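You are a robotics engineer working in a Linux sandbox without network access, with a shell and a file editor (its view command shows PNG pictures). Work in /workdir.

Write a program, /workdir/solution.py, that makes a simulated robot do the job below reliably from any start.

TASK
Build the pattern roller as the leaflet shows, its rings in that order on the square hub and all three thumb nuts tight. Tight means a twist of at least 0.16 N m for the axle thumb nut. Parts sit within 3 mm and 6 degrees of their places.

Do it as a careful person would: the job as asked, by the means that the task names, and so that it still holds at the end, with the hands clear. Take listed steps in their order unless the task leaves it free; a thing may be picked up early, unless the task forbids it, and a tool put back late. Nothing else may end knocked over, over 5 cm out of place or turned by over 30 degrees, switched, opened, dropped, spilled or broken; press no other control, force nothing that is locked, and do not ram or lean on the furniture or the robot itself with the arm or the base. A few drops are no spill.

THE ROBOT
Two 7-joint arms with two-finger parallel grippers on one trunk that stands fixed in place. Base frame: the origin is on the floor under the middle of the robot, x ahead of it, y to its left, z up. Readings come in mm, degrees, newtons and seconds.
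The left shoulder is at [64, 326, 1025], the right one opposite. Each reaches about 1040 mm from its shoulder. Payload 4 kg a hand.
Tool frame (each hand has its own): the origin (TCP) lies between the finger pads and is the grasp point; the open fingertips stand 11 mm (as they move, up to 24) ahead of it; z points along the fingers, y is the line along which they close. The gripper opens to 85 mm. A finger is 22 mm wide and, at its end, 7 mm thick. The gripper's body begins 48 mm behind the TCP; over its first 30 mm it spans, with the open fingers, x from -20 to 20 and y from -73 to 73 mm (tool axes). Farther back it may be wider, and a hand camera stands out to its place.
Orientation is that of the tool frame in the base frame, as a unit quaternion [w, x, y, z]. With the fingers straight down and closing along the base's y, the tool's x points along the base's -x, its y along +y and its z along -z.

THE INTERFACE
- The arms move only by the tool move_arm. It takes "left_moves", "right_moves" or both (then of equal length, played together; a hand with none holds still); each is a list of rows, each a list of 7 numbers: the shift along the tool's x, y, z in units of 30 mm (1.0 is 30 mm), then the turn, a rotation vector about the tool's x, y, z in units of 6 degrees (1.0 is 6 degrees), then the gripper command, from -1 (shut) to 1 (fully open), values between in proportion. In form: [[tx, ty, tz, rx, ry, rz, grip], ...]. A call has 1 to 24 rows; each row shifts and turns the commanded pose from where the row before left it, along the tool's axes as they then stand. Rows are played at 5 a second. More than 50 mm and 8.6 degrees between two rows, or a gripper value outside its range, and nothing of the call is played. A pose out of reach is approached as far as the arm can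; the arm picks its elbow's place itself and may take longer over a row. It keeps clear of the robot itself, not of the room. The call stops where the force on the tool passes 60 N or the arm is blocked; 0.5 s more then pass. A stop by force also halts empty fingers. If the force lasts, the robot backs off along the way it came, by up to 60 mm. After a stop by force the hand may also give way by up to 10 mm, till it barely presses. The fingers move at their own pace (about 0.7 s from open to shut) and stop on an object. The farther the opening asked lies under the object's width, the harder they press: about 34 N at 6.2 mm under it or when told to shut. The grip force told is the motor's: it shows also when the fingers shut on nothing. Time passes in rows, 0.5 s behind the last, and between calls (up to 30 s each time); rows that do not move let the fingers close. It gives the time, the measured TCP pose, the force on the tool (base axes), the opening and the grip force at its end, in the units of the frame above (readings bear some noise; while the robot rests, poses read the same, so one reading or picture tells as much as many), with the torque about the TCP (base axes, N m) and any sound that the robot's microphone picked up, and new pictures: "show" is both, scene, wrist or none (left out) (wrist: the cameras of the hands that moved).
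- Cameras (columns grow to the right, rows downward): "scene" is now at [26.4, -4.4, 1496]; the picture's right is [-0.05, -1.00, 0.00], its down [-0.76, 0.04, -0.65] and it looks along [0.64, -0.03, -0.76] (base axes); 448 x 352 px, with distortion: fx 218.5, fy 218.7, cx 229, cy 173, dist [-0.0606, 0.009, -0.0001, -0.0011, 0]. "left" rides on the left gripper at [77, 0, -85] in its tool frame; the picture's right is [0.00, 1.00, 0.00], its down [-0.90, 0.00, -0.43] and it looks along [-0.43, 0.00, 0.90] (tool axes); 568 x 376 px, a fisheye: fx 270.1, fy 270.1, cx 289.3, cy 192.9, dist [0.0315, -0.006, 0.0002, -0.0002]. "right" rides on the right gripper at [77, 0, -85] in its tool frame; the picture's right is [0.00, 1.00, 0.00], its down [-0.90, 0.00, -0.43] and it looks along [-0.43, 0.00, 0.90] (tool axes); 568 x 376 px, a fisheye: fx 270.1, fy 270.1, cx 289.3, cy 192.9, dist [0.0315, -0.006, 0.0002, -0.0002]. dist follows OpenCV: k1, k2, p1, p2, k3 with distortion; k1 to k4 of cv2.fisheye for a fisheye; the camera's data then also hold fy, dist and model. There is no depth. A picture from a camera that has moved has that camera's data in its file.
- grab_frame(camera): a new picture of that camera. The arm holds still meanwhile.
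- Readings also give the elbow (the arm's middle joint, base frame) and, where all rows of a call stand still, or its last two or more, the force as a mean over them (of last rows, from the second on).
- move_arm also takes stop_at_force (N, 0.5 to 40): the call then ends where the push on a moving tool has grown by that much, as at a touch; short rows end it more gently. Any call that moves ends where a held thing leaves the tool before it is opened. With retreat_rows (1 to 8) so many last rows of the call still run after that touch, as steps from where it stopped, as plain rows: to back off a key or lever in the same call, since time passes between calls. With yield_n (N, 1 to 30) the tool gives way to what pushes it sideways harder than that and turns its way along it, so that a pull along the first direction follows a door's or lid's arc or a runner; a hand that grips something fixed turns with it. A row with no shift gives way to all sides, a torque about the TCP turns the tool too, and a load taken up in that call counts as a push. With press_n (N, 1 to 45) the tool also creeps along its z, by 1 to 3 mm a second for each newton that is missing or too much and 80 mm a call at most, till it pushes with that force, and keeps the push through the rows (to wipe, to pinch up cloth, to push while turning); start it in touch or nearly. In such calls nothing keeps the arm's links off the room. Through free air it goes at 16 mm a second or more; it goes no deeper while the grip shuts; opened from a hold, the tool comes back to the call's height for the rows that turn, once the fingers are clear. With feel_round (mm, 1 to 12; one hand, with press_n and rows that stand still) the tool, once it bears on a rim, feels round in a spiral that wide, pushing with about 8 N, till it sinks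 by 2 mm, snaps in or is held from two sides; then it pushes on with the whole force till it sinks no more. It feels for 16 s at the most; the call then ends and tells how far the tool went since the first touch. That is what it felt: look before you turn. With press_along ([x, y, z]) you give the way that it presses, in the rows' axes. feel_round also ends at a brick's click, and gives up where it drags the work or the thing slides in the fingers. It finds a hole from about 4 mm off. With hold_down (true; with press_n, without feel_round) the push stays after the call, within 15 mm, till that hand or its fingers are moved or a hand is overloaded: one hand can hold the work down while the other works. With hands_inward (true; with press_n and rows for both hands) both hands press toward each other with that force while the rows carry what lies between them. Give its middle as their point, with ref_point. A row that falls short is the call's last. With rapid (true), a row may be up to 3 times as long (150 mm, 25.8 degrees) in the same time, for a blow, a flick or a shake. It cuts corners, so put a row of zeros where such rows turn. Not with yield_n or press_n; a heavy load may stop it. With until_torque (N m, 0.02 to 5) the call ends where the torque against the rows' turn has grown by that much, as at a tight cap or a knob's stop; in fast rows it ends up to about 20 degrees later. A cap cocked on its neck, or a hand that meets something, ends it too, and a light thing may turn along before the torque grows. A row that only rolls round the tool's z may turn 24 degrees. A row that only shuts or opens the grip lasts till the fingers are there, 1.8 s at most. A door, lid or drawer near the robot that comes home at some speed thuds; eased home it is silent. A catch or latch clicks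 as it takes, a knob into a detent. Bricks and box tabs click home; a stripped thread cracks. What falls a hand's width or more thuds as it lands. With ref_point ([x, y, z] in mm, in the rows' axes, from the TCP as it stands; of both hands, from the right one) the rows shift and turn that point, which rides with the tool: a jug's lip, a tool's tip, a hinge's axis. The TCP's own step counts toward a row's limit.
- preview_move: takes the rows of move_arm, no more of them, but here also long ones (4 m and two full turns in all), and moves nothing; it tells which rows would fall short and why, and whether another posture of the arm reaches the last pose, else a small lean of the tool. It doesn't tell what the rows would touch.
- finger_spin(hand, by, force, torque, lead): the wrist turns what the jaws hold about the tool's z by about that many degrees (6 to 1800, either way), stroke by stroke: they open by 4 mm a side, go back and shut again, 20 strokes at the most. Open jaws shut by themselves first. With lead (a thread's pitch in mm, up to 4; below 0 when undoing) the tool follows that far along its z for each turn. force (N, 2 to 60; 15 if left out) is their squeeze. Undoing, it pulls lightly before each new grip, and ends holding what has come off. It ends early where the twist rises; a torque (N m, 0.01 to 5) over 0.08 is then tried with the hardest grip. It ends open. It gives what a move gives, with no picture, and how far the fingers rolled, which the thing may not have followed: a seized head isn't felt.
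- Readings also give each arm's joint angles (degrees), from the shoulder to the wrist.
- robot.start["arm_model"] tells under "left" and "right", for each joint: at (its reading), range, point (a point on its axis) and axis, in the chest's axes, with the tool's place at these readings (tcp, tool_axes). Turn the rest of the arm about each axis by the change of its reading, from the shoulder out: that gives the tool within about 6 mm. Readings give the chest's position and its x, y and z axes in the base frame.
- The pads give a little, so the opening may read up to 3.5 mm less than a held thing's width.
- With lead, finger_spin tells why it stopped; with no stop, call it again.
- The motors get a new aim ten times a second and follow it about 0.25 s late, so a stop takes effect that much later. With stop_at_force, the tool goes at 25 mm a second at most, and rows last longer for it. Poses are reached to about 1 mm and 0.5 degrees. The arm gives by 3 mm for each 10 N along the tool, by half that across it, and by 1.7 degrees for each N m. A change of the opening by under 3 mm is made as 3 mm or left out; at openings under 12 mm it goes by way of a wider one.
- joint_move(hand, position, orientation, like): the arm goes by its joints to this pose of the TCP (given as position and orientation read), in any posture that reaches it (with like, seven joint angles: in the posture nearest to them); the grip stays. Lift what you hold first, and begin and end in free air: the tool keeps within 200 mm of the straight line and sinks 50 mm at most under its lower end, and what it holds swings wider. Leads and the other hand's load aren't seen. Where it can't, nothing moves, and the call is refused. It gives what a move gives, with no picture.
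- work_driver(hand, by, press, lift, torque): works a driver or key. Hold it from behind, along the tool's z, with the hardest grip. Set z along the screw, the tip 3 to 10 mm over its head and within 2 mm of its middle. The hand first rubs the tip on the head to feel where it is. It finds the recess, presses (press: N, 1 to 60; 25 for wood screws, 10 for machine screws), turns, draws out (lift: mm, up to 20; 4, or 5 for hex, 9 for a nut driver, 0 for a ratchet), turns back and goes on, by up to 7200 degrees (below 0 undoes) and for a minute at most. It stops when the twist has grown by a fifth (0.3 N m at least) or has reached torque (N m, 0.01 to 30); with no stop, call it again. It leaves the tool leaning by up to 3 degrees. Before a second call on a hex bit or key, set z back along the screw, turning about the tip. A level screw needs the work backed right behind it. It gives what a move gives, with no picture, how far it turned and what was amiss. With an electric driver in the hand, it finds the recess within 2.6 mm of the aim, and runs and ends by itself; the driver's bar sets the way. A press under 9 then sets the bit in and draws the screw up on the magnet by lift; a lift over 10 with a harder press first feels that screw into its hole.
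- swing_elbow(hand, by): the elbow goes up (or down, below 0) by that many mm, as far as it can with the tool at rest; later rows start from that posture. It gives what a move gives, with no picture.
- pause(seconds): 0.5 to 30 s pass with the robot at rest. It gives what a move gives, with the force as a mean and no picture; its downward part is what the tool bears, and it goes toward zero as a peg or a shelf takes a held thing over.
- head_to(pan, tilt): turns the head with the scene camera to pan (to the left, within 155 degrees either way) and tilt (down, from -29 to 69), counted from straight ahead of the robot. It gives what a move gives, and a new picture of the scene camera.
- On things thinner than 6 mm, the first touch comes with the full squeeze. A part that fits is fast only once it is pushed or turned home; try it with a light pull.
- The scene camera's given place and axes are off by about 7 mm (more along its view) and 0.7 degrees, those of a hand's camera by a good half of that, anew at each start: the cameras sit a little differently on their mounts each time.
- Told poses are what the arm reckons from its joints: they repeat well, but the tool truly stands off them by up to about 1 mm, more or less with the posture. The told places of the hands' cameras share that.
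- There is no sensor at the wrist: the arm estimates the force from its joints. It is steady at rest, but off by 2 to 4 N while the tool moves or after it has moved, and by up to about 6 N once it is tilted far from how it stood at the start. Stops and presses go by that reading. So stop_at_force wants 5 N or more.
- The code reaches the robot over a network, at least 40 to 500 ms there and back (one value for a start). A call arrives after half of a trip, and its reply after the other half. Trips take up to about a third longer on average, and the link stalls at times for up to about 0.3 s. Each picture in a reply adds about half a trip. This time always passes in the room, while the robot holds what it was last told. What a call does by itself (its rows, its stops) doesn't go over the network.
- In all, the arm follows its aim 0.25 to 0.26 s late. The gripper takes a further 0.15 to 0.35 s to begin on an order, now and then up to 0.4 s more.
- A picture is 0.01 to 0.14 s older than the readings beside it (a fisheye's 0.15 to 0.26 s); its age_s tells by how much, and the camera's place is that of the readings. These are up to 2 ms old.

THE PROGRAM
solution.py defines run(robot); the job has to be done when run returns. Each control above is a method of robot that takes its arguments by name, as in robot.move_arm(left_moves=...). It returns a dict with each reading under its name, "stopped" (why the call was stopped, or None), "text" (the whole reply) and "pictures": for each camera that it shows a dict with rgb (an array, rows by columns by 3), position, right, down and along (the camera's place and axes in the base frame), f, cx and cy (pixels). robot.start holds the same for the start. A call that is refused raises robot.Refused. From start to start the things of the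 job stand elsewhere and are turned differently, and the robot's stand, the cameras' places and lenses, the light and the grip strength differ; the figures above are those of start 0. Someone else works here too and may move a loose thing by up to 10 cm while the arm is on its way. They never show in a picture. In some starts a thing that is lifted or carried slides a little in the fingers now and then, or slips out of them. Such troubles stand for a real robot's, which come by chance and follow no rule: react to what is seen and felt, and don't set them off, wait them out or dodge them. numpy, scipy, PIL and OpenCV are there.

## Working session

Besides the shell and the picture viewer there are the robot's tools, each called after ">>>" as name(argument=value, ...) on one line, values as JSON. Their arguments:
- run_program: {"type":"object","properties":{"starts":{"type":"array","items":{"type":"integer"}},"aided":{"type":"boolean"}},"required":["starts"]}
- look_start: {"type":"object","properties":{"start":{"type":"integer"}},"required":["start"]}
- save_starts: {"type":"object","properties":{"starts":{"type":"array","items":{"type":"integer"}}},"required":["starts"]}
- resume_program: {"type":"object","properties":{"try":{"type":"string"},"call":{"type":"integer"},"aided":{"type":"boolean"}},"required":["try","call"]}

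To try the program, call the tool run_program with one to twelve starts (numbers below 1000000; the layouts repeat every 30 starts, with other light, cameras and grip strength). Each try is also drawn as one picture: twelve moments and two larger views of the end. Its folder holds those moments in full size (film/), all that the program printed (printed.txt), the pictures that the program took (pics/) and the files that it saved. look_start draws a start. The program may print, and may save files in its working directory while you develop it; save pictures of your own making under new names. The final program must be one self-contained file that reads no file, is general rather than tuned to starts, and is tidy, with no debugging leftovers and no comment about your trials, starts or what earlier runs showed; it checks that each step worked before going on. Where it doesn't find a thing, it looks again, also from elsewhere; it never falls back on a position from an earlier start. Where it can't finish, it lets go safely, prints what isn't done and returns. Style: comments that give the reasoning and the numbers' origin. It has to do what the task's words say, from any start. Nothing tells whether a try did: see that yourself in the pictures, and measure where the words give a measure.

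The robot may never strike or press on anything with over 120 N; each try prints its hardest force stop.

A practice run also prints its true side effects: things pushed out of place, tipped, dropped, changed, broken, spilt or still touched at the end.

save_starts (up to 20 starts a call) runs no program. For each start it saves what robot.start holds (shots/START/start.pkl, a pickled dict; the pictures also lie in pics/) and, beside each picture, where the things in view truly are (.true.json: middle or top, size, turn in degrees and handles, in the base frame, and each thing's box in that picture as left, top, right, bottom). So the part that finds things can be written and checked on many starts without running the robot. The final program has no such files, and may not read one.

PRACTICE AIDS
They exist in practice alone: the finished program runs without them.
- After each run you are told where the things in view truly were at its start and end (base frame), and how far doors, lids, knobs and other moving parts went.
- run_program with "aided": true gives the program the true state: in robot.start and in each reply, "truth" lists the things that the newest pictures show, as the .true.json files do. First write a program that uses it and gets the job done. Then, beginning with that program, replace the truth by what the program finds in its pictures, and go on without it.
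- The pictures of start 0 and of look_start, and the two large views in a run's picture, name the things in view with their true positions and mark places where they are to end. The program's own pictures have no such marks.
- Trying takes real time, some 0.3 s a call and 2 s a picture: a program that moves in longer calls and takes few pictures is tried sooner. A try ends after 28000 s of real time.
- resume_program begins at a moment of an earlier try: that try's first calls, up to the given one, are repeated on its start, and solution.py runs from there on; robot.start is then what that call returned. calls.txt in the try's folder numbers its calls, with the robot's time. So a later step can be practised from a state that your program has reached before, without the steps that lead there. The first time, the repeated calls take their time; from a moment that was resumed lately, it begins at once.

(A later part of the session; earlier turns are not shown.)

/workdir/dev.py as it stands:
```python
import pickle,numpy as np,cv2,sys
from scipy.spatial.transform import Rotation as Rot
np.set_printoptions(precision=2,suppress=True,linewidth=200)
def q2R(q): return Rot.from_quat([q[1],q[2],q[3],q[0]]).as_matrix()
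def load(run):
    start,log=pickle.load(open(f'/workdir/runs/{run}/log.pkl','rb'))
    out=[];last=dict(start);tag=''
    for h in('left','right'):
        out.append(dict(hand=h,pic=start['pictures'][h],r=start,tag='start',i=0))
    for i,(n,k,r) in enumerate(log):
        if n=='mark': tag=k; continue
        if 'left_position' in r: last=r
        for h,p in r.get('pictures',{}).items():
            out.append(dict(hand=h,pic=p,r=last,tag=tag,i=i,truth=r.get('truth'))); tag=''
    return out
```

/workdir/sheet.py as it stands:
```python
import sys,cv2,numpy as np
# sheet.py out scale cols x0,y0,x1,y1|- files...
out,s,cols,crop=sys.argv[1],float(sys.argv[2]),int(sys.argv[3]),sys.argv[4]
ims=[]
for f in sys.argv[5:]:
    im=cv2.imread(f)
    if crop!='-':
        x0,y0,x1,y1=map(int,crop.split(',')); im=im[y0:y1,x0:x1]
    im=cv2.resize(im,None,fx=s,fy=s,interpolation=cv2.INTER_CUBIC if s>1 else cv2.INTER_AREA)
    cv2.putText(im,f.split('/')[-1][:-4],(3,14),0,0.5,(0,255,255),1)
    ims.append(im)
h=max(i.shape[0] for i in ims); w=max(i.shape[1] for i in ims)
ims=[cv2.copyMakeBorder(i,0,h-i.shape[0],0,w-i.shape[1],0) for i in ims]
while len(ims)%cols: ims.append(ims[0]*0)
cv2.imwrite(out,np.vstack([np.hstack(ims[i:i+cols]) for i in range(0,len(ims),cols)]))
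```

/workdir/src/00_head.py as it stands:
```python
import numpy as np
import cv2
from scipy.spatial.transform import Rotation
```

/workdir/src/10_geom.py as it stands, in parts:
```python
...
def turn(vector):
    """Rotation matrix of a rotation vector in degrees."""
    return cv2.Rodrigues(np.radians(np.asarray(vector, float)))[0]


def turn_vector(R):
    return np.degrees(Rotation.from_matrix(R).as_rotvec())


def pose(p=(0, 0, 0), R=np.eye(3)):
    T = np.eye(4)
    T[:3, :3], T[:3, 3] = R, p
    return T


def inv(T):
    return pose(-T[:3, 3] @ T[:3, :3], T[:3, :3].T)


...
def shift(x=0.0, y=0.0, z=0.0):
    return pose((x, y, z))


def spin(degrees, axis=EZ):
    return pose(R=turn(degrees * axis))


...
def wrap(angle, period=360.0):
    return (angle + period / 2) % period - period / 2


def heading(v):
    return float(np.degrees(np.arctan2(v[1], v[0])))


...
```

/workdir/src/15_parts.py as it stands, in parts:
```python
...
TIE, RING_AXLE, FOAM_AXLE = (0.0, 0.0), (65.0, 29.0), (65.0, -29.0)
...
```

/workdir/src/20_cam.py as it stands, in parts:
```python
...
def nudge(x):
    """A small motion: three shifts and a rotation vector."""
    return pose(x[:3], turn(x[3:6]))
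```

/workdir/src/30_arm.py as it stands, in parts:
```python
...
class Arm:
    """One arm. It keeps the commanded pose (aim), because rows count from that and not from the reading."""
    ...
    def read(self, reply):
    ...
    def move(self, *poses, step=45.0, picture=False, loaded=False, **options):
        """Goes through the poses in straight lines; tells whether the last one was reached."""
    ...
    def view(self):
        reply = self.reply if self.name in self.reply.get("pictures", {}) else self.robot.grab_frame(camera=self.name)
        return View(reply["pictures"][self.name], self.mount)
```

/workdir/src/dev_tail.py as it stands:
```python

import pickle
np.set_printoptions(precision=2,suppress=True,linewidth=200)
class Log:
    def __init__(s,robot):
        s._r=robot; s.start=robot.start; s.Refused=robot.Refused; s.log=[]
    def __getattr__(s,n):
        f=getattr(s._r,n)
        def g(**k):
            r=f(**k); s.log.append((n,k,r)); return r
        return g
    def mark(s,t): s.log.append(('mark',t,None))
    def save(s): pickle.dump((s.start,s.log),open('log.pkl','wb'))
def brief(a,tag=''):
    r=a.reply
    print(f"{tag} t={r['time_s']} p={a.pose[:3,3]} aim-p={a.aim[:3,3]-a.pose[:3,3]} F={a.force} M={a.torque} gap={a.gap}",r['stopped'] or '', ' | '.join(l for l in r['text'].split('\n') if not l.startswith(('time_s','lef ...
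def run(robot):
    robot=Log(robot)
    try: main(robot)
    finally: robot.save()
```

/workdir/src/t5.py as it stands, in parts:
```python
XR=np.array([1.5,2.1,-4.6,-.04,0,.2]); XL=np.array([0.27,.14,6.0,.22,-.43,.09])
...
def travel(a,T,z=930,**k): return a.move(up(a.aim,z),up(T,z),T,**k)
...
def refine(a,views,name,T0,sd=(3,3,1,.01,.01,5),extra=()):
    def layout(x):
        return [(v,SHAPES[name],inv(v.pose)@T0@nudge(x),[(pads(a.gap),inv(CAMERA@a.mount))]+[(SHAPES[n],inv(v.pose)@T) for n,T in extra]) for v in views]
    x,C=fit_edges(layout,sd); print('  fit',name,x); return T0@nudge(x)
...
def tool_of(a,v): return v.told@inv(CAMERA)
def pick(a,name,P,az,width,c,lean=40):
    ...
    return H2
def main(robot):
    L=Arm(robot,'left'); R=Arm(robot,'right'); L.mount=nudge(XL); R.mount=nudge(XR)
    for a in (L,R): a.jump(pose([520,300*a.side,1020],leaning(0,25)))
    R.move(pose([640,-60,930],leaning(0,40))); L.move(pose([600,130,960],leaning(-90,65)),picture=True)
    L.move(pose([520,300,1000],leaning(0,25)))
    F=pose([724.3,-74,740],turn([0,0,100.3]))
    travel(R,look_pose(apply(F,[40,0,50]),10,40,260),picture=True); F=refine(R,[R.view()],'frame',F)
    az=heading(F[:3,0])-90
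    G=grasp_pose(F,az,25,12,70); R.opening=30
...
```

```bash
cd /workdir && cat ba.py ba2.py; ls runs runs/008_start0 runs/008_start0/pics runs/008_start0/film; cat runs/008_start0/printed.txt; cat shots/0/pics/000_scene.true.json | head -c 3000
```

```text
from dev import *
from scipy.optimize import least_squares
from scipy.sparse import lil_matrix
def proj(c,X):  # camera coords -> px
    r=np.hypot(X[...,0],X[...,1])+1e-9; t=np.arctan2(r,X[...,2]); k=c['dist']; t2=t*t
    td=t*(1+t2*(k[0]+t2*(k[1]+t2*(k[2]+t2*k[3]))))
    return np.stack([c['cx']+c['f']*td*X[...,0]/r,c['cy']+c['f']*td*X[...,1]/r],-1)
def unproj(c,uv):
    x=(uv[...,0]-c['cx'])/c['f'];y=(uv[...,1]-c['cy'])/c['f'];td=np.hypot(x,y)+1e-9;t=td.copy();k=c['dist']
    for i in range(8):
        t2=t*t;t=td/(1+t2*(k[0]+t2*(k[1]+t2*(k[2]+t2*k[3]))))
    return np.stack([np.sin(t)*x/td,np.sin(t)*y/td,np.cos(t)],-1)
NOM=np.array([[0,1,0],[-.90259,0,-.43051],[-.43051,0,.90259]]).T
def campose(e,mode):
    c=e['pic'];h=e['hand']
    if mode=='cam':
        C=np.array([c['right'],c['down'],c['along']]).T; U,_,V=np.linalg.svd(C); return np.array(c['position']),U@V
    R=q2R(e['r'][h+'_orientation']); return e['r'][h+'_position']+R@[77,0,-85],R@NOM
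def ortho(e,z,x0,y0,n,s,pose):
    g=np.stack(np.meshgrid(x0+s*np.arange(n),y0+s*np.arange(n),indexing='ij'),-1); P=np.dstack([g,np.full((n,n),z)])
    uv=proj(e['pic'],(P-pose[0])@pose[1]).astype(np.float32)
    return cv2.remap(e['pic']['rgb'],uv[...,0],uv[...,1],cv2.INTER_CUBIC),uv
if __name__=='__main__':
  for hand,(x0,y0) in (('left',(420,-60)),('right',(420,-400))):
    E=[e for e in load('006_start0') if e['hand']==hand and e['tag']=='cal']
    # track corners of view 0 in ortho images
    n=520
    O=[ortho(e,740,x0,y0,n,1.0,campose(e,'cam')) for e in E]
    cv2.imwrite(f'v/o_{hand}.png',np.vstack([np.hstack([o[0] for o in O[:3]]),np.hstack([o[0] for o in O[3:6]])])[...,::-1])
from ba import *
def tracks(E,x0,y0,n=520):
    O=[ortho(e,740,x0,y0,n,1.0,campose(e,'cam')) for e in E]
    G=[]
    for o in O:
        g=np.log(o[0].astype(np.float32).mean(2)+10); G.append(cv2.GaussianBlur(g,(0,0),0.8)-cv2.GaussianBlur(g,(0,0),6))
    im=O[0][0].astype(np.float32); m=((im[...,1]>im[...,0])&(im[...,1]>im[...,2])&(im.mean(2)>60)).astype(np.uint8)
    m=cv2.erode(cv2.morphologyEx(m,cv2.MORPH_CLOSE,np.ones((11,11))),np.ones((21,21)))
    pts=cv2.goodFeaturesToTrack(G[0],120,0.01,8,mask=m,blockSize=7)[:,0].round().astype(int)
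    obs=[];P=[]
    for x,y in pts:
        if min(x,y)<25 or max(x,y)>n-26: continue
        T=G[0][y-10:y+11,x-10:x+11]; o=[]
        for k,g in enumerate(G):
            s=cv2.matchTemplate(g[y-22:y+23,x-22:x+23],T,cv2.TM_CCOEFF_NORMED); _,v,_,(a,b)=cv2.minMaxLoc(s)
            if v<0.85 or min(a,b)<1 or max(a,b)>23: continue
            dx=0.5*(s[b,a-1]-s[b,a+1])/(s[b,a-1]-2*v+s[b,a+1]); dy=0.5*(s[b-1,a]-s[b+1,a])/(s[b-1,a]-2*v+s[b+1,a])
            X=np.array([x0+y+b-12+dy,y0+x+a-12+dx,740]); p,C=campose(E[k],'cam')
            o.append((len(P),k,proj(E[k]['pic'],(X-p)@C)))
        if len(o)>=4: obs+=o;P.append([x0+y,y0+x,740.])
    return np.array(P),obs
def solve(E,P,obs,mode,sp,sr,intr=False):
    pi=np.array([o[0] for o in obs]);ki=np.array([o[1] for o in obs]);uv=np.array([o[2] for o in obs])
    poses=[campose(e,mode) for e in E];K=len(E)
    def f(x):
        off=x[:6];d=x[10:10+6*K].reshape(K,6);X=np.c_[x[10+6*K:].reshape(-1,2),np.full(len(P),740+x[6])]
        c=dict(E[0]['pic']); c['f']=c['f']+x[7]; c['cx']+=x[8]; c['cy']+=x[9]
        ps=np.array([p+C@(off[:3]+d[k,:3]) for k,(p,C) in enumerate(poses)]);Cs=np.array([C@Rot.from_rotvec(np.radians(off[3:]+d[k,3:])).as_matrix() for k,(p,C) in enumerate(poses)])
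        r=proj(c,np.einsum('ni,nij->nj',X[pi]-ps[ki],Cs[ki]))-uv
        return np.r_[r.ravel()/0.15,(d/np.r_[[sp]*3,[sr]*3]).ravel(),x[6]/1,x[7:10]/(3 if intr else .001)]
    x=np.r_[np.zeros(10+6*K),P[:,:2].ravel()]
    s=least_squares(f,x,loss='soft_l1')
    r=f(s.x)[:2*len(obs)]*.15
    cov=np.linalg.inv(s.jac.T@s.jac)
    print(mode,sp,'off',s.x[:10],'sd',np.sqrt(np.diag(cov))[:10],'med',np.median(abs(r)).round(3),'cost',round(s.cost))
    print(s.x[10:10+6*K].reshape(K,6).std(0))
    return s.x
if __name__=='__main__':
  for hand,(x0,y0) in (('left',(420,-60)),('right',(420,-400))):
    E=[e for e in load('006_start0') if e['hand']==hand and e['tag']=='cal']
    P,obs=tracks(E,x0,y0); print(hand,len(P),len(obs))
    for mode in('cam','tool'):
        solve(E,P,obs,mode,0.01,0.001); solve(E,P,obs,mode,0.4,0.06)
    solve(E,P,obs,'cam',0.4,0.06,True)
runs:
002_start1
004_start0
005_start0
006_start0
007_start0
008_start0

runs/008_start0:
calls.txt
film
film.png
log.pkl
pics
printed.txt
solution.py

runs/008_start0/film:
00_0s.png
01_8s.png
02_17s.png
03_23s.png
04_28s.png
05_34s.png
06_44s.png
07_50s.png
08_57s.png
09_63s.png
10_69s.png
11_73s.png

runs/008_start0/pics:
000_left.json
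000_left.png
000_right.json
000_right.png
000_scene.json
000_scene.png
006_left.json
006_left.png
009_right.json
009_right.png
013_right.json
013_right.png
020_left.json
020_left.png
025_left.json
025_left.png
027_left.json
027_left.png
028_left.json
028_left.png
040_left.json
040_left.png
042_left.json
042_left.png
  fit frame [ 0.45  0.79 -0.3  -0.    0.   -0.14]
lift t=33.7 p=[722.4 -74.  848.2] aim-p=[0.67 0.24 0.36] F=[ 1.4  1.6 -5.5] M=[-0.44  0.17 -0.16] gap=11.9  
  fit hub [ 0.93  0.42  0.68 -0.   -0.    0.33]
grip t=47.7 p=[712.  289.1 836.6] aim-p=[ 0.05  0.32 -0.2 ] F=[-1.8  1.2  0.3] M=[ 0.04 -0.39 -0.09] gap=20.0  
  fit hub [ 0.41 -1.31  0.67 -0.4   0.18 -0.17]
  fit frame [-0.35 -0.12  0.15  0.    0.    0.12]
  fit hub [-0.04 -0.15  0.38 -0.08  0.02 -0.07]
cam-tool [0.65 0.24 0.18]
hover t=56.5 p=[571.  -16.  957.6] aim-p=[0.   0.15 0.09] F=[-2.4  2.6 -1.9] M=[-0.45 -0.48 -0.09] gap=20.0  
z120 t=57.9 p=[571.3 -15.6 947. ] aim-p=[-0.3  -0.25 -0.31] F=[-3.5  1.  -1.6] M=[-0.11 -0.66  0.18] gap=20.0  
z108 t=59.3 p=[570.5 -15.8 933.6] aim-p=[ 0.5  -0.05  1.09] F=[-3.6  1.3 -0.7] M=[-0.14 -0.6   0.17] gap=20.0  
z101 t=60.4 p=[571.  -15.9 927.3] aim-p=[0.   0.05 0.39] F=[-2.8  1.3 -0.5] M=[-0.17 -0.45  0.14] gap=20.0  
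z96 t=61.5 p=[570.9 -15.7 922.8] aim-p=[ 0.1  -0.15 -0.11] F=[-2.2  0.8 -0.5] M=[ 0.01 -0.34  0.03] gap=20.0  
z80 t=62.9 p=[570.7 -15.8 905.5] aim-p=[ 0.3  -0.05  1.19] F=[-2.7  1.1 -1.1] M=[-0.17 -0.48  0.08] gap=20.0  
z50 t=65.2 p=[571.3 -16.2 875.8] aim-p=[-0.3   0.35  0.89] F=[-2.7  1.  -0.9] M=[-0.18 -0.54  0.11] gap=20.0  
z20 t=67.5 p=[571.5 -16.1 845.4] aim-p=[-0.5   0.25  1.29] F=[-2.4  0.7 -2.1] M=[-0.11 -0.53  0.07] gap=20.0  
z4 t=68.9 p=[571.8 -16.2 833.3] aim-p=[-0.8   0.35 -2.61] F=[-2.9  1.9  2. ] M=[-0.16 -0.36  0.02] gap=20.0  
[{'name': 'pattern roller frame', 'centre': [620.0, -25.0, 803.0], 'size': [106.0, 113.0, 127.0], 'yaw': 43.0, 'tilt': 0, 'foot_top_z': [740.0, 867.0]}, {'name': 'square hub', 'centre': [577.0, -21.0, 795.0], 'size': [38.0, 38.0, 100.0], 'yaw': -138.0, 'tilt': 0, 'foot_top_z': [745.0, 845.0]}]
{"time_s": 0.0, "things": [{"name": "pattern roller frame", "centre": [719.0, -42.0, 803.0], "size": [106.0, 113.0, 127.0], "yaw": 10.0, "tilt": 0, "foot_top_z": [740.0, 867.0], "box": [216, 141, 241, 175]}, {"name": "square hub", "centre": [718.0, 286.0, 798.0], "size": [38.0, 38.0, 100.0], "yaw": -128.0, "tilt": 0, "foot_top_z": [748.0, 848.0], "box": [150, 149, 163, 169]}, {"name": "leaf ring", "centre": [565.0, 372.0, 760.0], "size": [57.0, 57.0, 24.0], "yaw": -95.0, "tilt": 0, "foot_top_z": [748.0, 772.0], "box": [125, 185, 140, 200]}, {"name": "ring spacer", "centre": [654.0, 276.0, 752.0], "size": [44.0, 44.0, 8.0], "yaw": -95.0, "tilt": 0, "foot_top_z": [748.0, 756.0], "box": [154, 172, 164, 181]}, {"name": "flower ring", "centre": [710.0, 155.0, 762.0], "size": [57.0, 57.0, 28.0], "yaw": -132.0, "tilt": 0, "foot_top_z": [748.0, 776.0], "box": [179, 159, 193, 171]}, {"name": "ring spacer", "centre": [622.0, 178.0, 752.0], "size":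 [44.0, 44.0, 8.0], "yaw": -10.0, "tilt": 0, "foot_top_z": [748.0, 756.0], "box": [175, 177, 185, 186]}, {"name": "leaf ring", "centre": [656.0, 364.0, 760.0], "size": [57.0, 57.0, 24.0], "yaw": -95.0, "tilt": 0, "foot_top_z": [748.0, 772.0], "box": [132, 169, 146, 183]}, {"name": "flanged bush", "centre": [573.0, 280.0, 758.0], "size": [28.0, 28.0, 21.0], "yaw": 179.0, "tilt": 0, "foot_top_z": [748.0, 769.0], "box": [151, 187, 159, 195]}, {"name": "foam feed sleeve", "centre": [823.0, 371.0, 787.0], "size": [55.0, 55.0, 84.0], "yaw": -86.0, "tilt": 12, "foot_top_z": [739.0, 834.0]}, {"name": "flanged bush", "centre": [552.0, 199.0, 760.0], "size": [28.0, 28.0, 21.0], "yaw": -95.0, "tilt": 180, "foot_top_z": [750.0, 771.0], "box": [169, 189, 176, 196]}, {"name": "tie sleeve", "centre": [685.0, -146.0, 752.0], "size": [26.0, 26.0, 35.0], "yaw": -5.0, "tilt": 90, "foot_top_z": [735.0, 769.0], "box": [248, 165, 256, 171]}, {"name": "tie sleeve", "centre": [669.0, -396.0, 765.0], "size": [26.0, 26.0, 35.0], "yaw": -55.0, "tilt": 0, "foot_top_z": [748.0, 783.0], "box": [303, 162, 310, 171]}, {"name": "roller handle", "centre": [758.0, -343.0, 763.0], "size": [29.0, 131.0, 30.0], "yaw": 85.0, "tilt": 0, "foot_top_z": [747.0, 778.0], "box": [286, 143, 296, 166]}, {"name": "top plate", "centre": [751.0, -254.0, 759.0], "size": [88.0, 93.0, 6.0], "yaw": -95.0, "tilt": 0, "foot_top_z": [756.0, 762.0], "box": [263, 149, 282, 163]}, {"name": "axle thumb nut", "centre": [510.0, -300.0, 747.0], "size": [28.0, 28.0, 14.0], "yaw": -106.0, "tilt": 0, "foot_top_z": [740.0, 754.0], "box": [290, 195, 297, 202]}, {"name": "axle thumb nut", "centre": [569.0, -193.0, 755.0], "size": [28.0, 28.0, 14.0], "yaw": -60.0, "tilt": 0, "foot_top_z": [748.0, 762.0], "box": [263, 184, 270, 190]}]}
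```

View /workdir/start0/pics/000_scene.png

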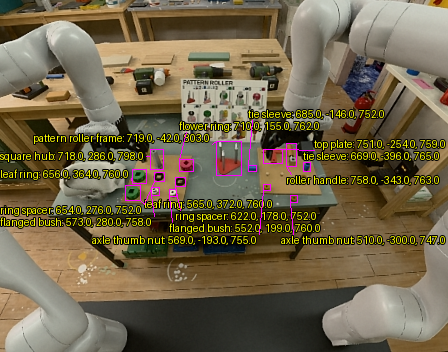

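```bash
cd /workdir && ls v runs/004_start0/pics runs/005_start0/pics runs/006_start0/pics | head -150; python sheet.py v/s.png 1 3 - runs/008_start0/pics/{000_left,000_right,006_left,009_right,013_right,020_left,025_left,027_left,042_left}.png
```

```text
runs/004_start0/pics:
000_left.json
000_left.png
000_right.json
000_right.png
000_scene.json
000_scene.png
002_right.json
002_right.png
003_right.json
003_right.png
004_right.json
004_right.png
006_right.json
006_right.png
007_right.json
007_right.png
008_right.json
008_right.png
010_right.json
010_right.png
011_right.json
011_right.png
012_right.json
012_right.png
013_right.json
013_right.png

runs/005_start0/pics:
000_left.json
000_left.png
000_right.json
000_right.png
000_scene.json
000_scene.png
012_right.json
012_right.png
017_right.json
017_right.png
022_right.json
022_right.png
029_right.json
029_right.png
036_right.json
036_right.png
043_right.json
043_right.png
048_right.json
048_right.png
055_right.json
055_right.png
062_right.json
062_right.png
067_right.json
067_right.png
076_left.json
076_left.png
083_left.json
083_left.png
088_left.json
088_left.png
095_left.json
095_left.png
102_left.json
102_left.png
109_left.json
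109_left.png
116_left.json
116_left.png
123_left.json
123_left.png
130_left.json
130_left.png
134_left.json
134_left.png

runs/006_start0/pics:
000_left.json
000_left.png
000_right.json
000_right.png
000_scene.json
000_scene.png
008_left.json
008_left.png
010_left.json
010_left.png
011_left.json
011_left.png
012_left.json
012_left.png
014_left.json
014_left.png
015_left.json
015_left.png
017_left.json
017_left.png
018_left.json
018_left.png
020_left.json
020_left.png
025_left.json
025_left.png
027_left.json
027_left.png
029_left.json
029_left.png
030_left.json
030_left.png
032_left.json
032_left.png
033_left.json
033_left.png
035_left.json
035_left.png
037_left.json
037_left.png
040_right.json
040_right.png
041_right.json
041_right.png
043_right.json
043_right.png
044_right.json
044_right.png
046_right.json
046_right.png
047_right.json
047_right.png
049_right.json
049_right.png
055_right.json
055_right.png
069_right.json
069_right.png
071_right.json
071_right.png
074_right.json
074_right.png
076_right.json
076_right.png

v:
a.png
b.png
c.png
l007.png
l008.png
l010.png
l011.png
```

View /workdir/v/s.png

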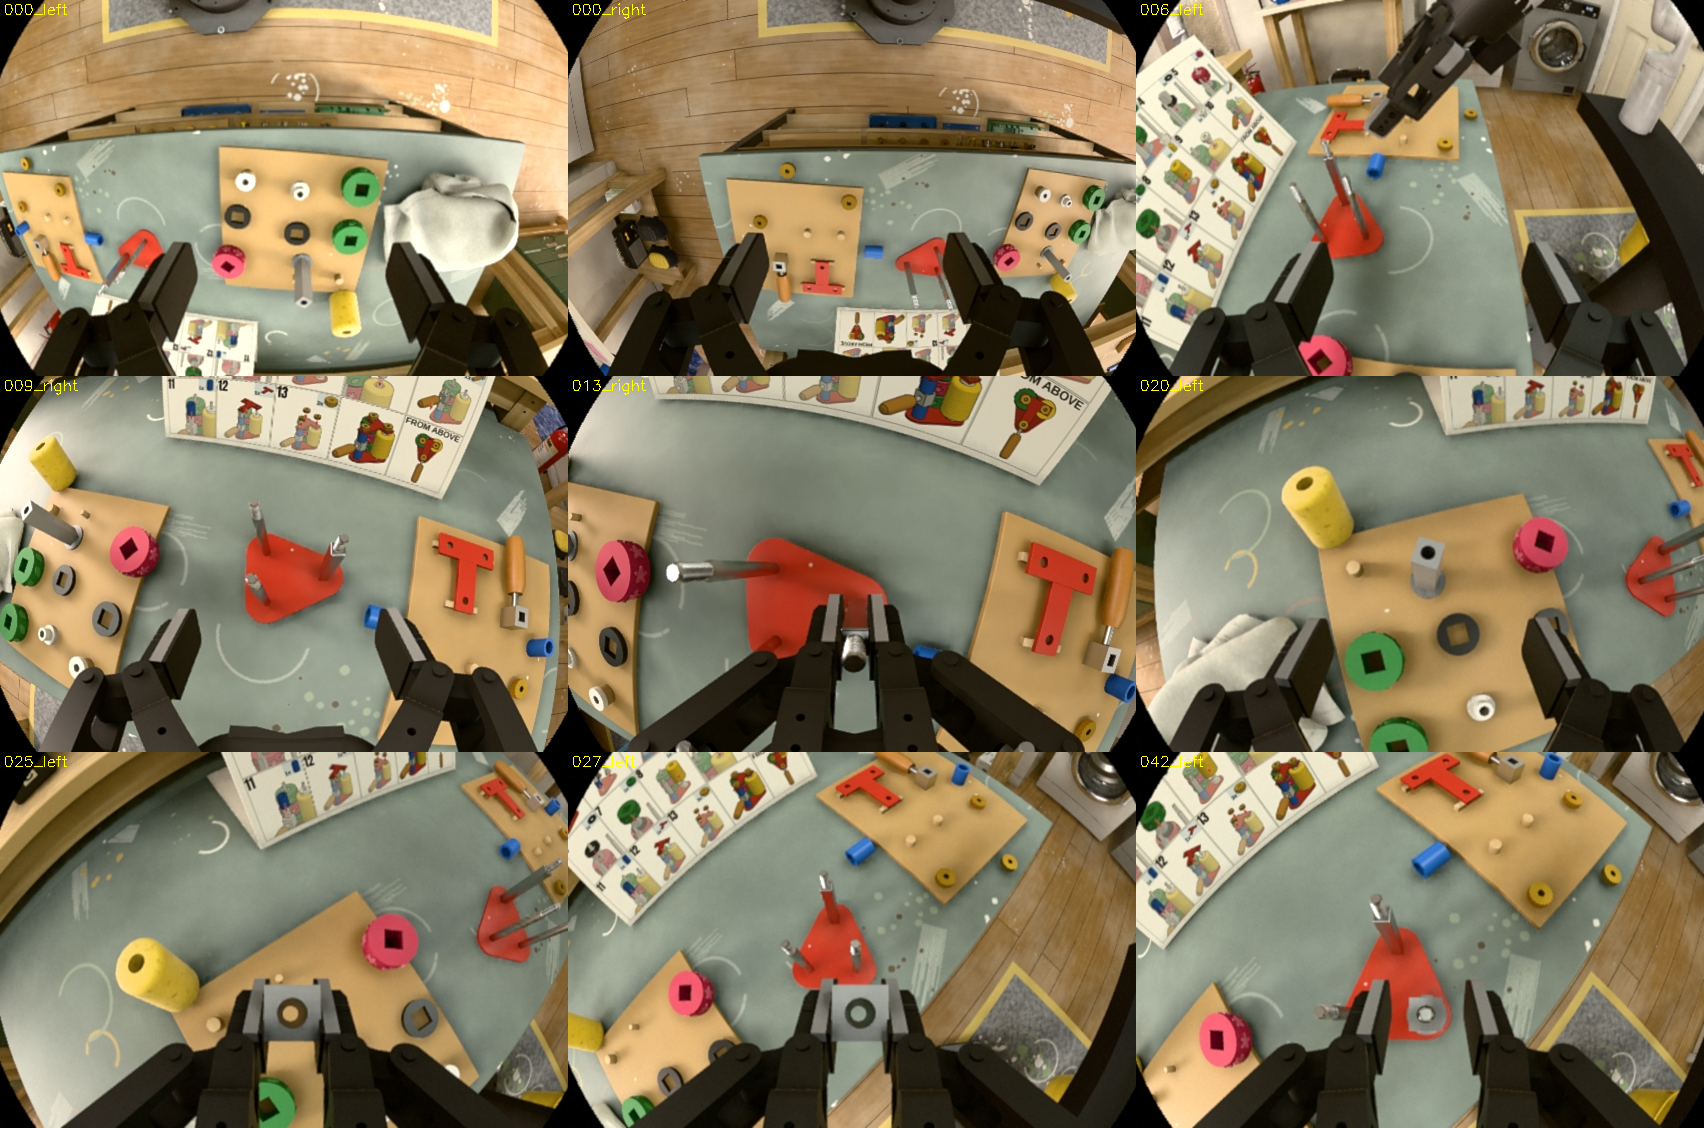

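```bash
cd /workdir && python sheet.py v/s.png 1.5 2 - runs/004_start0/pics/{007,008,010,011}_right.png; python sheet.py v/s2.png 1 3 - runs/006_start0/pics/{049,055,069,071,074,076}_right.png runs/005_start0/pics/{012,017,022,029,036,043}_right.png
```

```text
(no output)
```

View /workdir/v/s.png

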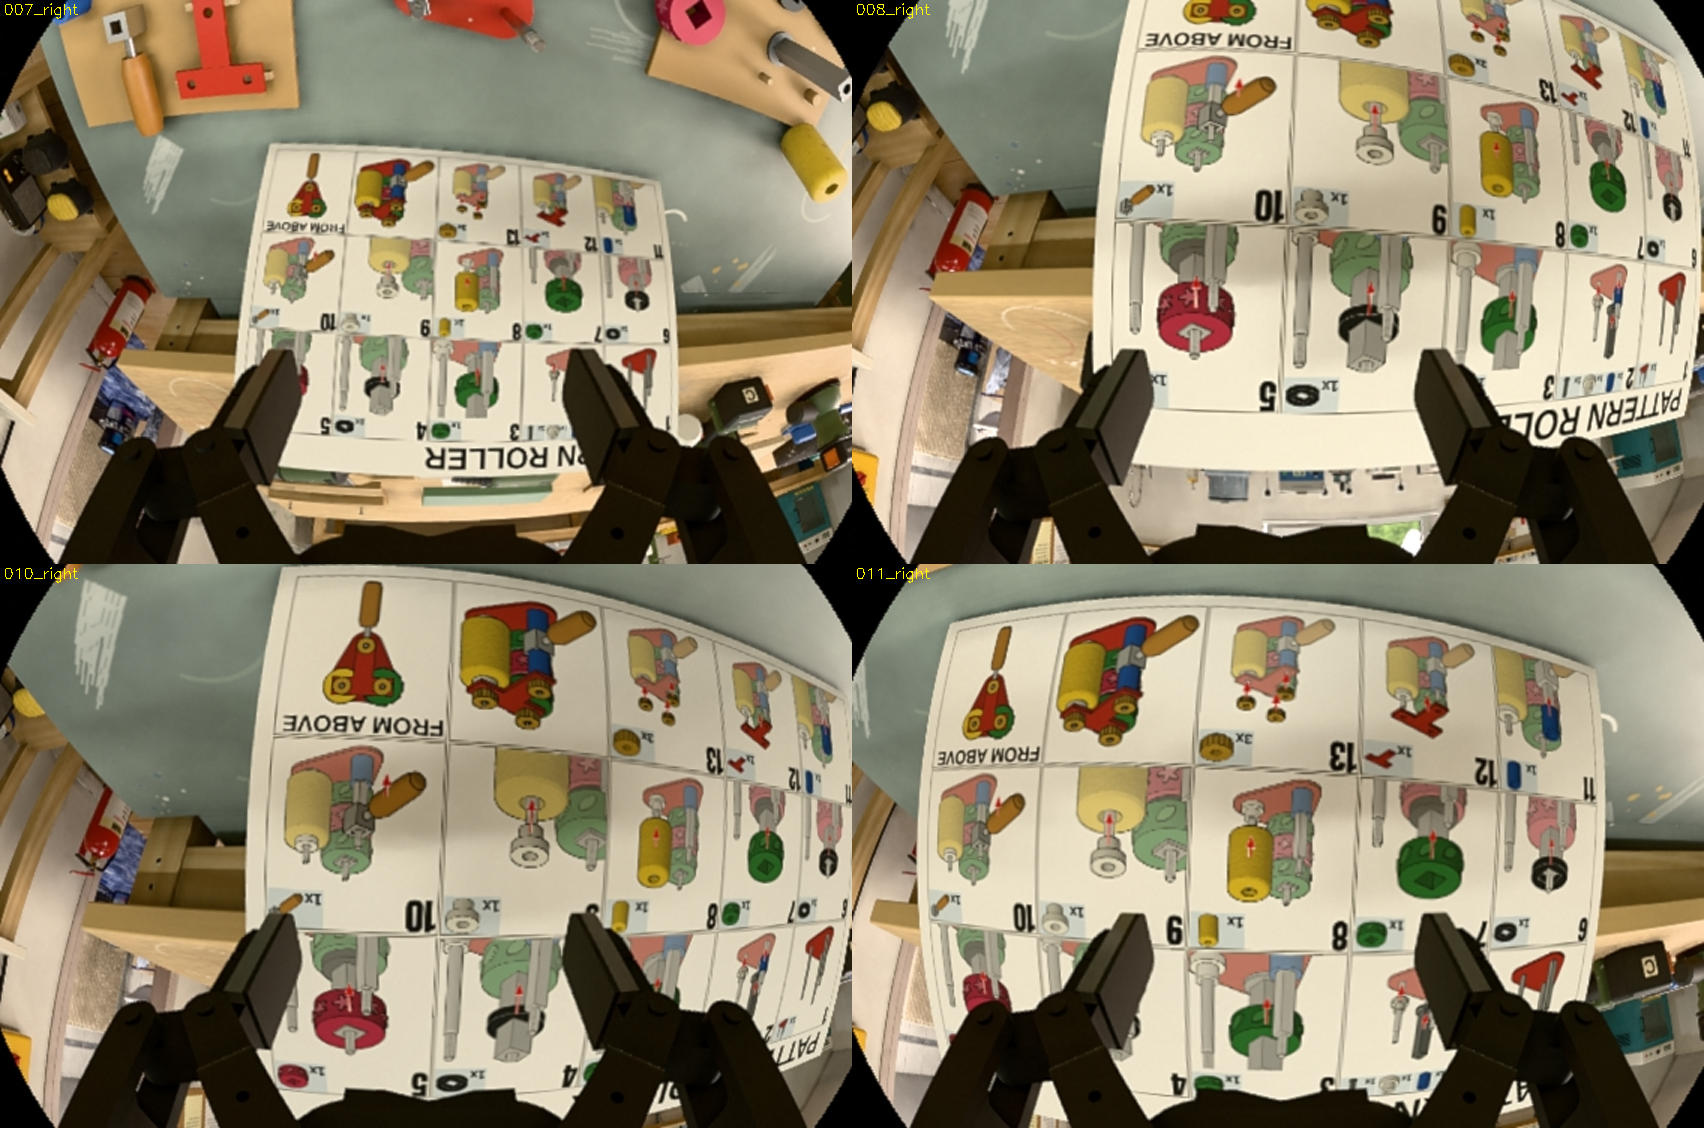

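View /workdir/v/s2.png

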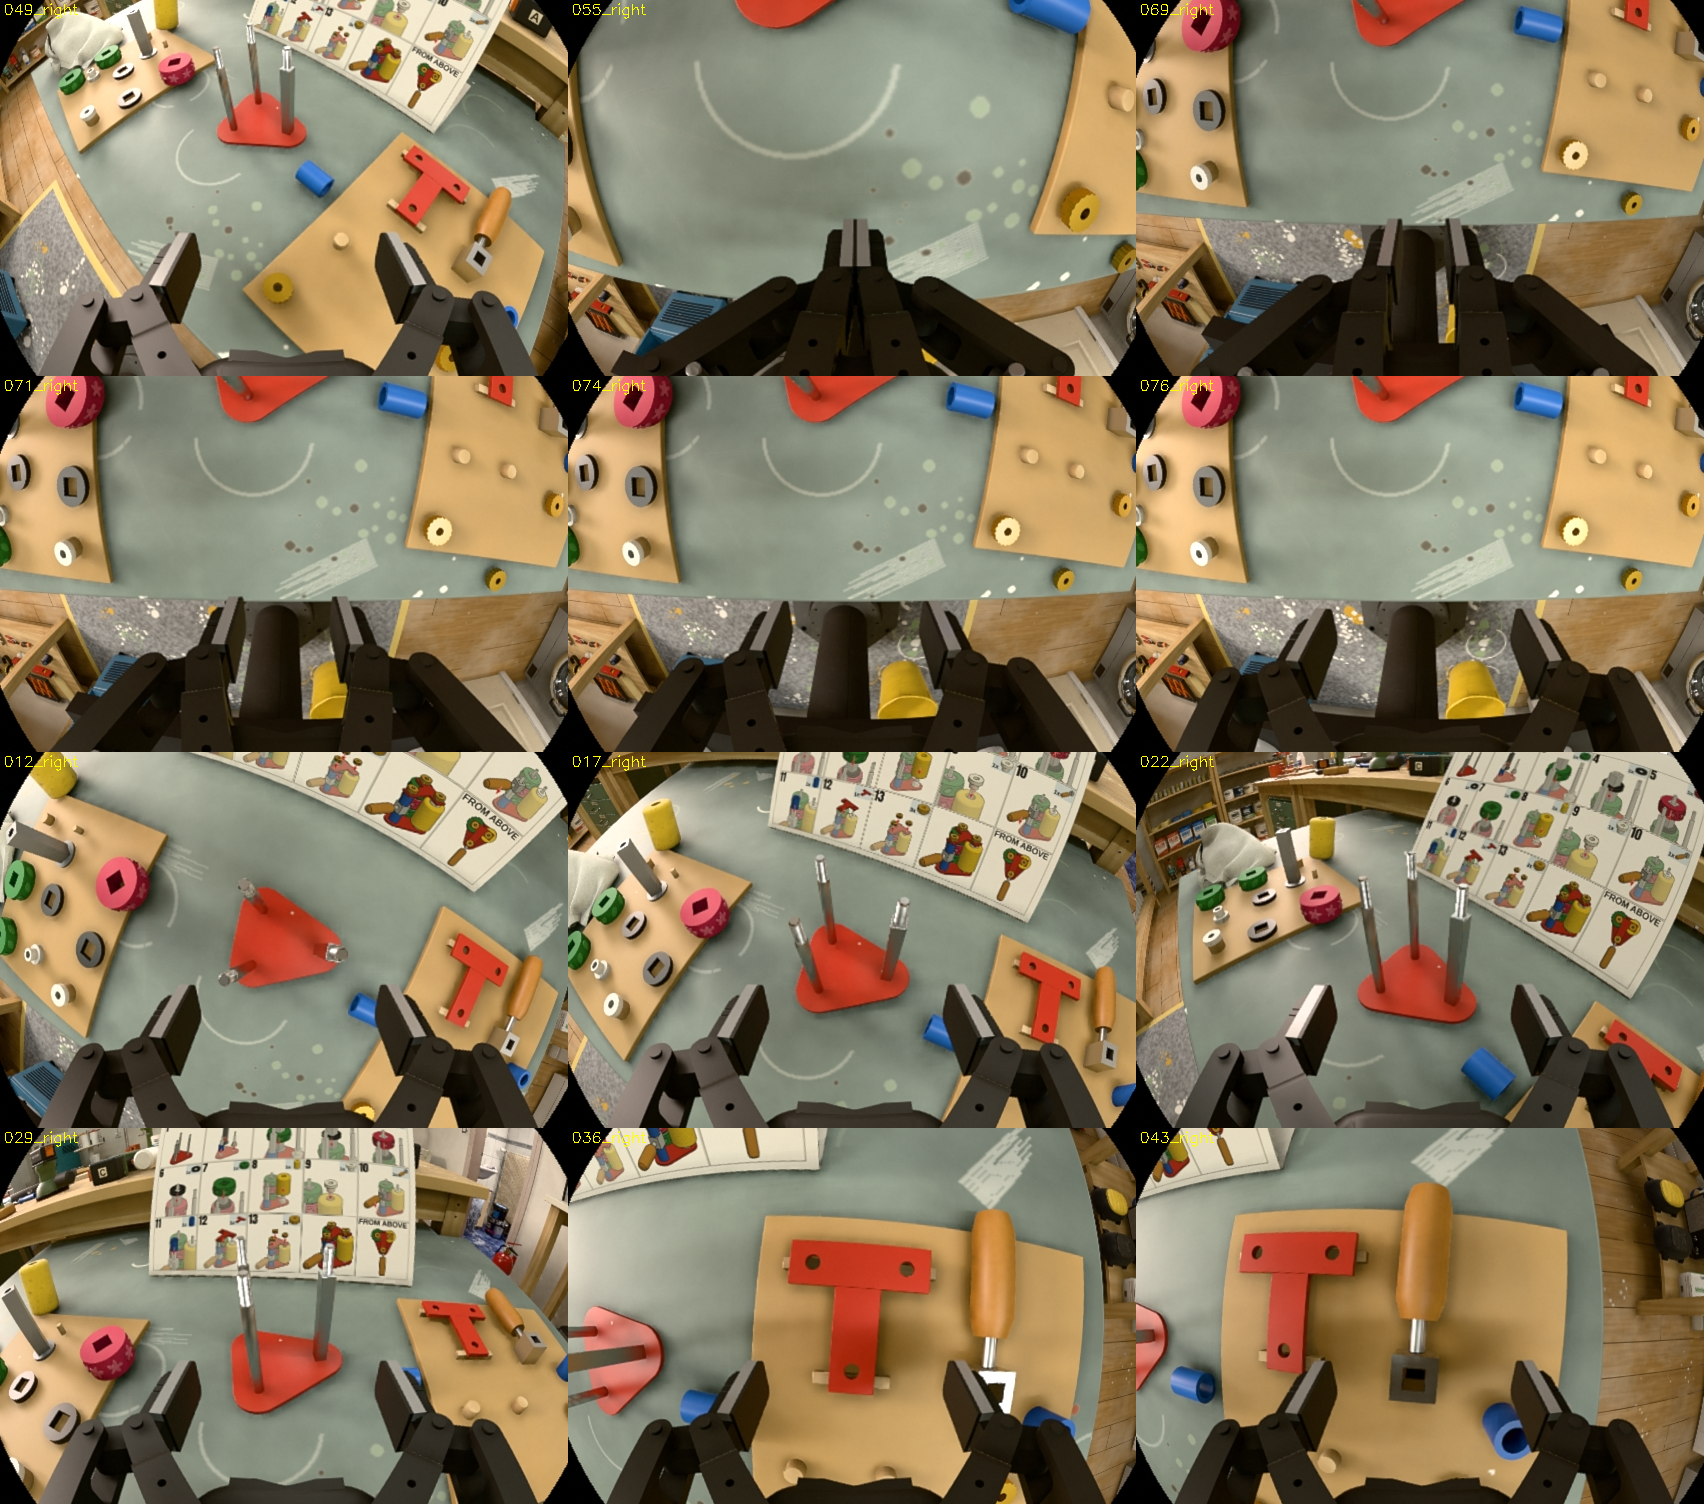

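```bash
cd /workdir && tail -5 runs/008_start0/calls.txt && python - <<'E'
src=open('src/t5.py').read()
head=src[:src.index('def main(robot):')]
open('src/tb.py','w').write(head+'''
def aligned(A,H,az,n=4):
    return min((A@spin(k*360/n) for k in range(n)),key=lambda S:abs(wrap(heading((S@inv(H))[:3,0])-az)))
def arms(robot,run):
    L=Arm(robot,'left'); R=Arm(robot,'right'); L.mount=nudge(XL); R.mount=nudge(XR)
    _,log=pickle.load(open(f'/workdir/runs/{run}/log.pkl','rb'))
    return L,R,[k for n,k,r in log if n=='mark' and k[0]=='state'][-1][1]
def truth(a,*names): print([(t['name'][:8],t['centre'],t['yaw'],t['tilt'],t['foot_top_z']) for t in a.reply['truth'] if t['name'][:4] in names])
''')
E
cat > src/t6.py <<'E'
def main(robot):
    L,R,F=arms(robot,'008_start0'); L.opening=34
    hub=F@shift(*RING_AXLE,5)
    H=pick(L,'leaf',pose([565,372,748],turn([0,0,-95])),-20,57,5)
    S=aligned(hub,H,-20)
    travel(L,shift(-35,35,135)@S@inv(H),z=930,picture=True); v=L.view()
    hub=refine(L,[v],'hub',hub,(2,2,.5,.01,.01,3),[('leaf',tool_of(L,v)@H)])
    H=inv(tool_of(L,v))@refine(L,[v],'leaf',tool_of(L,v)@H,(2,2,1,1,1,2))
    S=aligned(hub,H,-20)
    H=inv(L.pose)@tool_of(L,v)@H
    def at(x,y,z,a=0): return S@shift(x,y,z)@spin(a)@inv(H)
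    L.move(at(0,0,130)); L.move(at(0,0,104),picture=True); brief(L,'hover')
    def where(tag):
        E=inv(S)@L.pose@H; print(tag,'rel',E[:3,3],turn_vector(E[:3,:3]),'F',L.force,'M',L.torque,L.reply['stopped'] or '')
    where('hover')
    for x,y,a in [(2.5,0,0),(-2.5,0,0),(1.5,0,0),(-1.5,0,0),(0,1.5,0),(0,-1.5,0),(0,0,8),(0,0,-8),(.8,0,0),(-.8,0,0),(0,.8,0),(0,-.8,0),(0,0,4),(0,0,-4),(0,0,0)]:
        L.move(at(x,y,108,a),at(x,y,96.5,a),step=3,loaded=True); where(f'peck {x} {y} {a}')
        L.move(at(x,y,108,a),step=6,loaded=True)
    L.move(at(0,0,104),picture=True); truth(L,'patt','squa','leaf')
    L.move(at(2,1,101,0),step=3)
    r=robot.move_arm(left_moves=[[0,0,0,0,0,0,-1]]*3,press_n=8,feel_round=4,press_along=(L.aim[:3,:3].T@[0,0,-1]).tolist(),show='wrist'); L.read(r); brief(L,'feel'); where('feel'); truth(L,'patt','squa','leaf')
    robot.mark(('state',(F,S,H)))
E
cat > mk.sh <<'E'
#!/bin/bash
cd /workdir; cat src/00_head.py src/10_geom.py src/15_parts.py src/20_cam.py src/30_arm.py src/tb.py src/$1.py src/dev_tail.py > solution.py
E
chmod +x mk.sh; ./mk.sh t6
```

```text
27 67.5 s move_arm
28 68.9 s move_arm
29 69.1 s grab_frame
30 71.2 s move_arm
31 72.7 s move_arm
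```

>>> resume_program(try="008_start0", call=31, aided=true)

```text
start 0: the program ran to its end; ended at 152 s after 41 calls; force stops 0; side effects: pr leaf0 is still touched; picture: runs/009_start0/film.png
truly, at the start (base frame, mm): pattern roller frame middle [719.0, -42.0, 803.0], turned 10.0 degrees; square hub middle [718.0, 286.0, 798.0], turned -128.0 degrees; leaf ring middle [565.0, 372.0, 760.0], turned -95.0 degrees; ring spacer middle [654.0, 276.0, 752.0], turned -95.0 degrees; flower ring middle [710.0, 155.0, 762.0], turned -132.0 degrees; ring spacer middle [622.0, 178.0, 752.0], turned -10.0 degrees; leaf ring middle [656.0, 364.0, 760.0], turned -95.0 degrees; flanged bush middle [573.0, 280.0, 758.0], turned 179.0 degrees; foam feed sleeve middle [823.0, 371.0, 787.0], turned -86.0 degrees; flanged bush middle [552.0, 199.0, 760.0], turned -95.0 degrees; tie sleeve middle [685.0, -146.0, 752.0], turned -5.0 degrees; tie sleeve middle [669.0, -396.0, 765.0], turned -55.0 degrees; roller handle middle [758.0, -343.0, 763.0], turned 85.0 degrees; top plate middle [751.0, -254.0, 759.0], turned -95.0 degrees; axle thumb nut middle [510.0, -300.0, 747.0], turned -106.0 degrees; axle thumb nut middle [569.0, -193.0, 755.0], turned -60.0 degrees
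truly, at the end (base frame, mm): pattern roller frame middle [622.0, -22.0, 803.0], turned 43.0 degrees; square hub middle [579.0, -18.0, 795.0], turned -142.0 degrees; leaf ring middle [577.0, -25.0, 857.0], turned -139.0 degrees; ring spacer middle [654.0, 276.0, 752.0], turned -95.0 degrees; flower ring middle [710.0, 155.0, 762.0], turned -132.0 degrees; ring spacer middle [622.0, 178.0, 752.0], turned -10.0 degrees; leaf ring middle [656.0, 364.0, 760.0], turned -95.0 degrees; flanged bush middle [573.0, 280.0, 758.0], turned 179.0 degrees; foam feed sleeve middle [823.0, 371.0, 787.0], turned -86.0 degrees; flanged bush middle [552.0, 199.0, 760.0], turned -95.0 degrees; tie sleeve middle [685.0, -146.0, 752.0], turned -5.0 degrees; tie sleeve middle [669.0, -396.0, 765.0], turned -55.0 degrees; roller handle middle [758.0, -343.0, 763.0], turned 85.0 degrees; top plate middle [751.0, -254.0, 759.0], turned -95.0 degrees; axle thumb nut middle [510.0, -300.0, 747.0], turned -106.0 degrees; axle thumb nut middle [569.0, -193.0, 755.0], turned -60.0 degrees
 [-0.18  0.01  0.11 -0.08 -0.03 -0.6 ]
hover t=90.1 p=[574.3 -17.2 877.4] aim-p=[ 0.74 -0.19 -0.1 ] F=[-3.1  1.6 -1.2] M=[-0.23 -0.57  0.21] gap=54.5  
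hover rel [  0.5   -0.58 104.11] [ 0.12 -0.14 -0.07] F [-3.1  1.6 -1.2] M [-0.23 -0.57  0.21] 
peck 2.5 0 0 rel [ 2.5  -0.58 99.91] [0.16 0.09 0.02] F [-4.6  3.5  5.7] M [-0.21 -0.47  0.16] 
peck -2.5 0 0 rel [-0.91 -1.05 96.81] [ 0.03 -0.24 -0.22] F [-4.   0.2  0.5] M [-0.22 -0.26  0.18] 
peck 1.5 0 0 rel [  1.61  -0.4  100.32] [ 0.22  0.04 -0.16] F [-4.4  1.   4.6] M [-0.1  -0.52  0.1 ] 
peck -1.5 0 0 rel [-1.06 -1.92 95.31] [ 0.   -0.14 -0.18] F [-2.3  0.1 -2.2] M [-0.04 -0.4   0.09] 
peck 0 1.5 0 rel [-0.24 -0.05 96.51] [ 0.12 -0.14 -0.07] F [-2.4  2.   1.4] M [-0.19 -0.28  0.25] 
peck 0 -1.5 0 rel [ 0.17 -2.67 96.82] [ 0.22 -0.11 -0.05] F [-2.1  2.   0.2] M [-0.18 -0.74  0.21] 
peck 0 0 8 rel [ 0.1  -2.03 95.18] [-0.22  0.2   7.85] F [-2.3  1.5 -0.8] M [-0.12 -0.38  0.12] 
peck 0 0 -8 rel [-0.22 -1.51 98.72] [ 0.22 -0.04 -7.94] F [-3.1  3.   5.1] M [-0.19 -0.19  0.1 ] 
peck 0.8 0 0 rel [ 0.38 -2.27 94.7 ] [ 0.   -0.14 -0.18] F [-2.1  1.1 -1.8] M [ 0.   -0.57  0.25] 
peck -0.8 0 0 rel [-0.25 -2.38 94.51] [ 0.   -0.14 -0.18] F [-1.8  0.9 -1.5] M [-0.23 -0.44  0.44] 
peck 0 0.8 0 rel [ 0.15 -1.93 94.7 ] [ 0.   -0.14 -0.18] F [-1.5  1.9 -3. ] M [-0.38 -0.44  0.07] 
peck 0 -0.8 0 rel [-0.03 -3.   94.12] [ 0.15 -0.25 -0.1 ] F [-2.6  1.3 -1.3] M [-0.31 -0.61  0.3 ] 
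peck 0 0 4 rel [ 0.29 -2.84 94.61] [ 0.06 -0.26  3.71] F [-2.5  2.4 -2.9] M [-0.3  -0.44  0.1 ] 
peck 0 0 -4 rel [ 0.25 -3.01 94.22] [ 0.23 -0.06 -3.82] F [-2.9  0.7 -1.6] M [-0.07 -0.49  0.33] 
peck 0 0 0 rel [-0.24 -3.13 93.99] [-0.12  0.16 -0.03] F [-4.1  0.9 -1.2] M [-0.13 -0.54  0.29] 
[('pattern ', [619.0, -25.0, 803.0], 41.0, 0, [740.0, 867.0]), ('square h', [576.0, -19.0, 795.0], -139.0, 0, [745.0, 845.0]), ('leaf rin', [576.0, -19.0, 859.0], -139.0, 0, [847.0, 871.0]), ('leaf rin', [656.0, 364.0, 760.0], -95.0, 0, [748.0, 772.0])]
feel t=151.9 p=[574.9 -20.5 873. ] aim-p=[-0.68  1.03  1.3 ] F=[-5.6  1.4  6.2] M=[-0.35 -0.3  -0.01] gap=56.3  the left tool went since the first touch: [0.1, -0.9, -0.1]
feel rel [ 2.33  2.32 99.73] [ 0.22 -0.21 -0.53] F [-5.6  1.4  6.2] M [-0.35 -0.3  -0.01] 
[('pattern ', [622.0, -22.0, 803.0], 43.0, 0, [740.0, 867.0]), ('square h', [579.0, -18.0, 795.0], -142.0, 0, [745.0, 845.0]), ('leaf rin', [577.0, -25.0, 857.0], -139.0, 0, [845.0, 869.0]), ('leaf rin', [656.0, 364.0, 760.0], -95.0, 0, [748.0, 772.0])]
```

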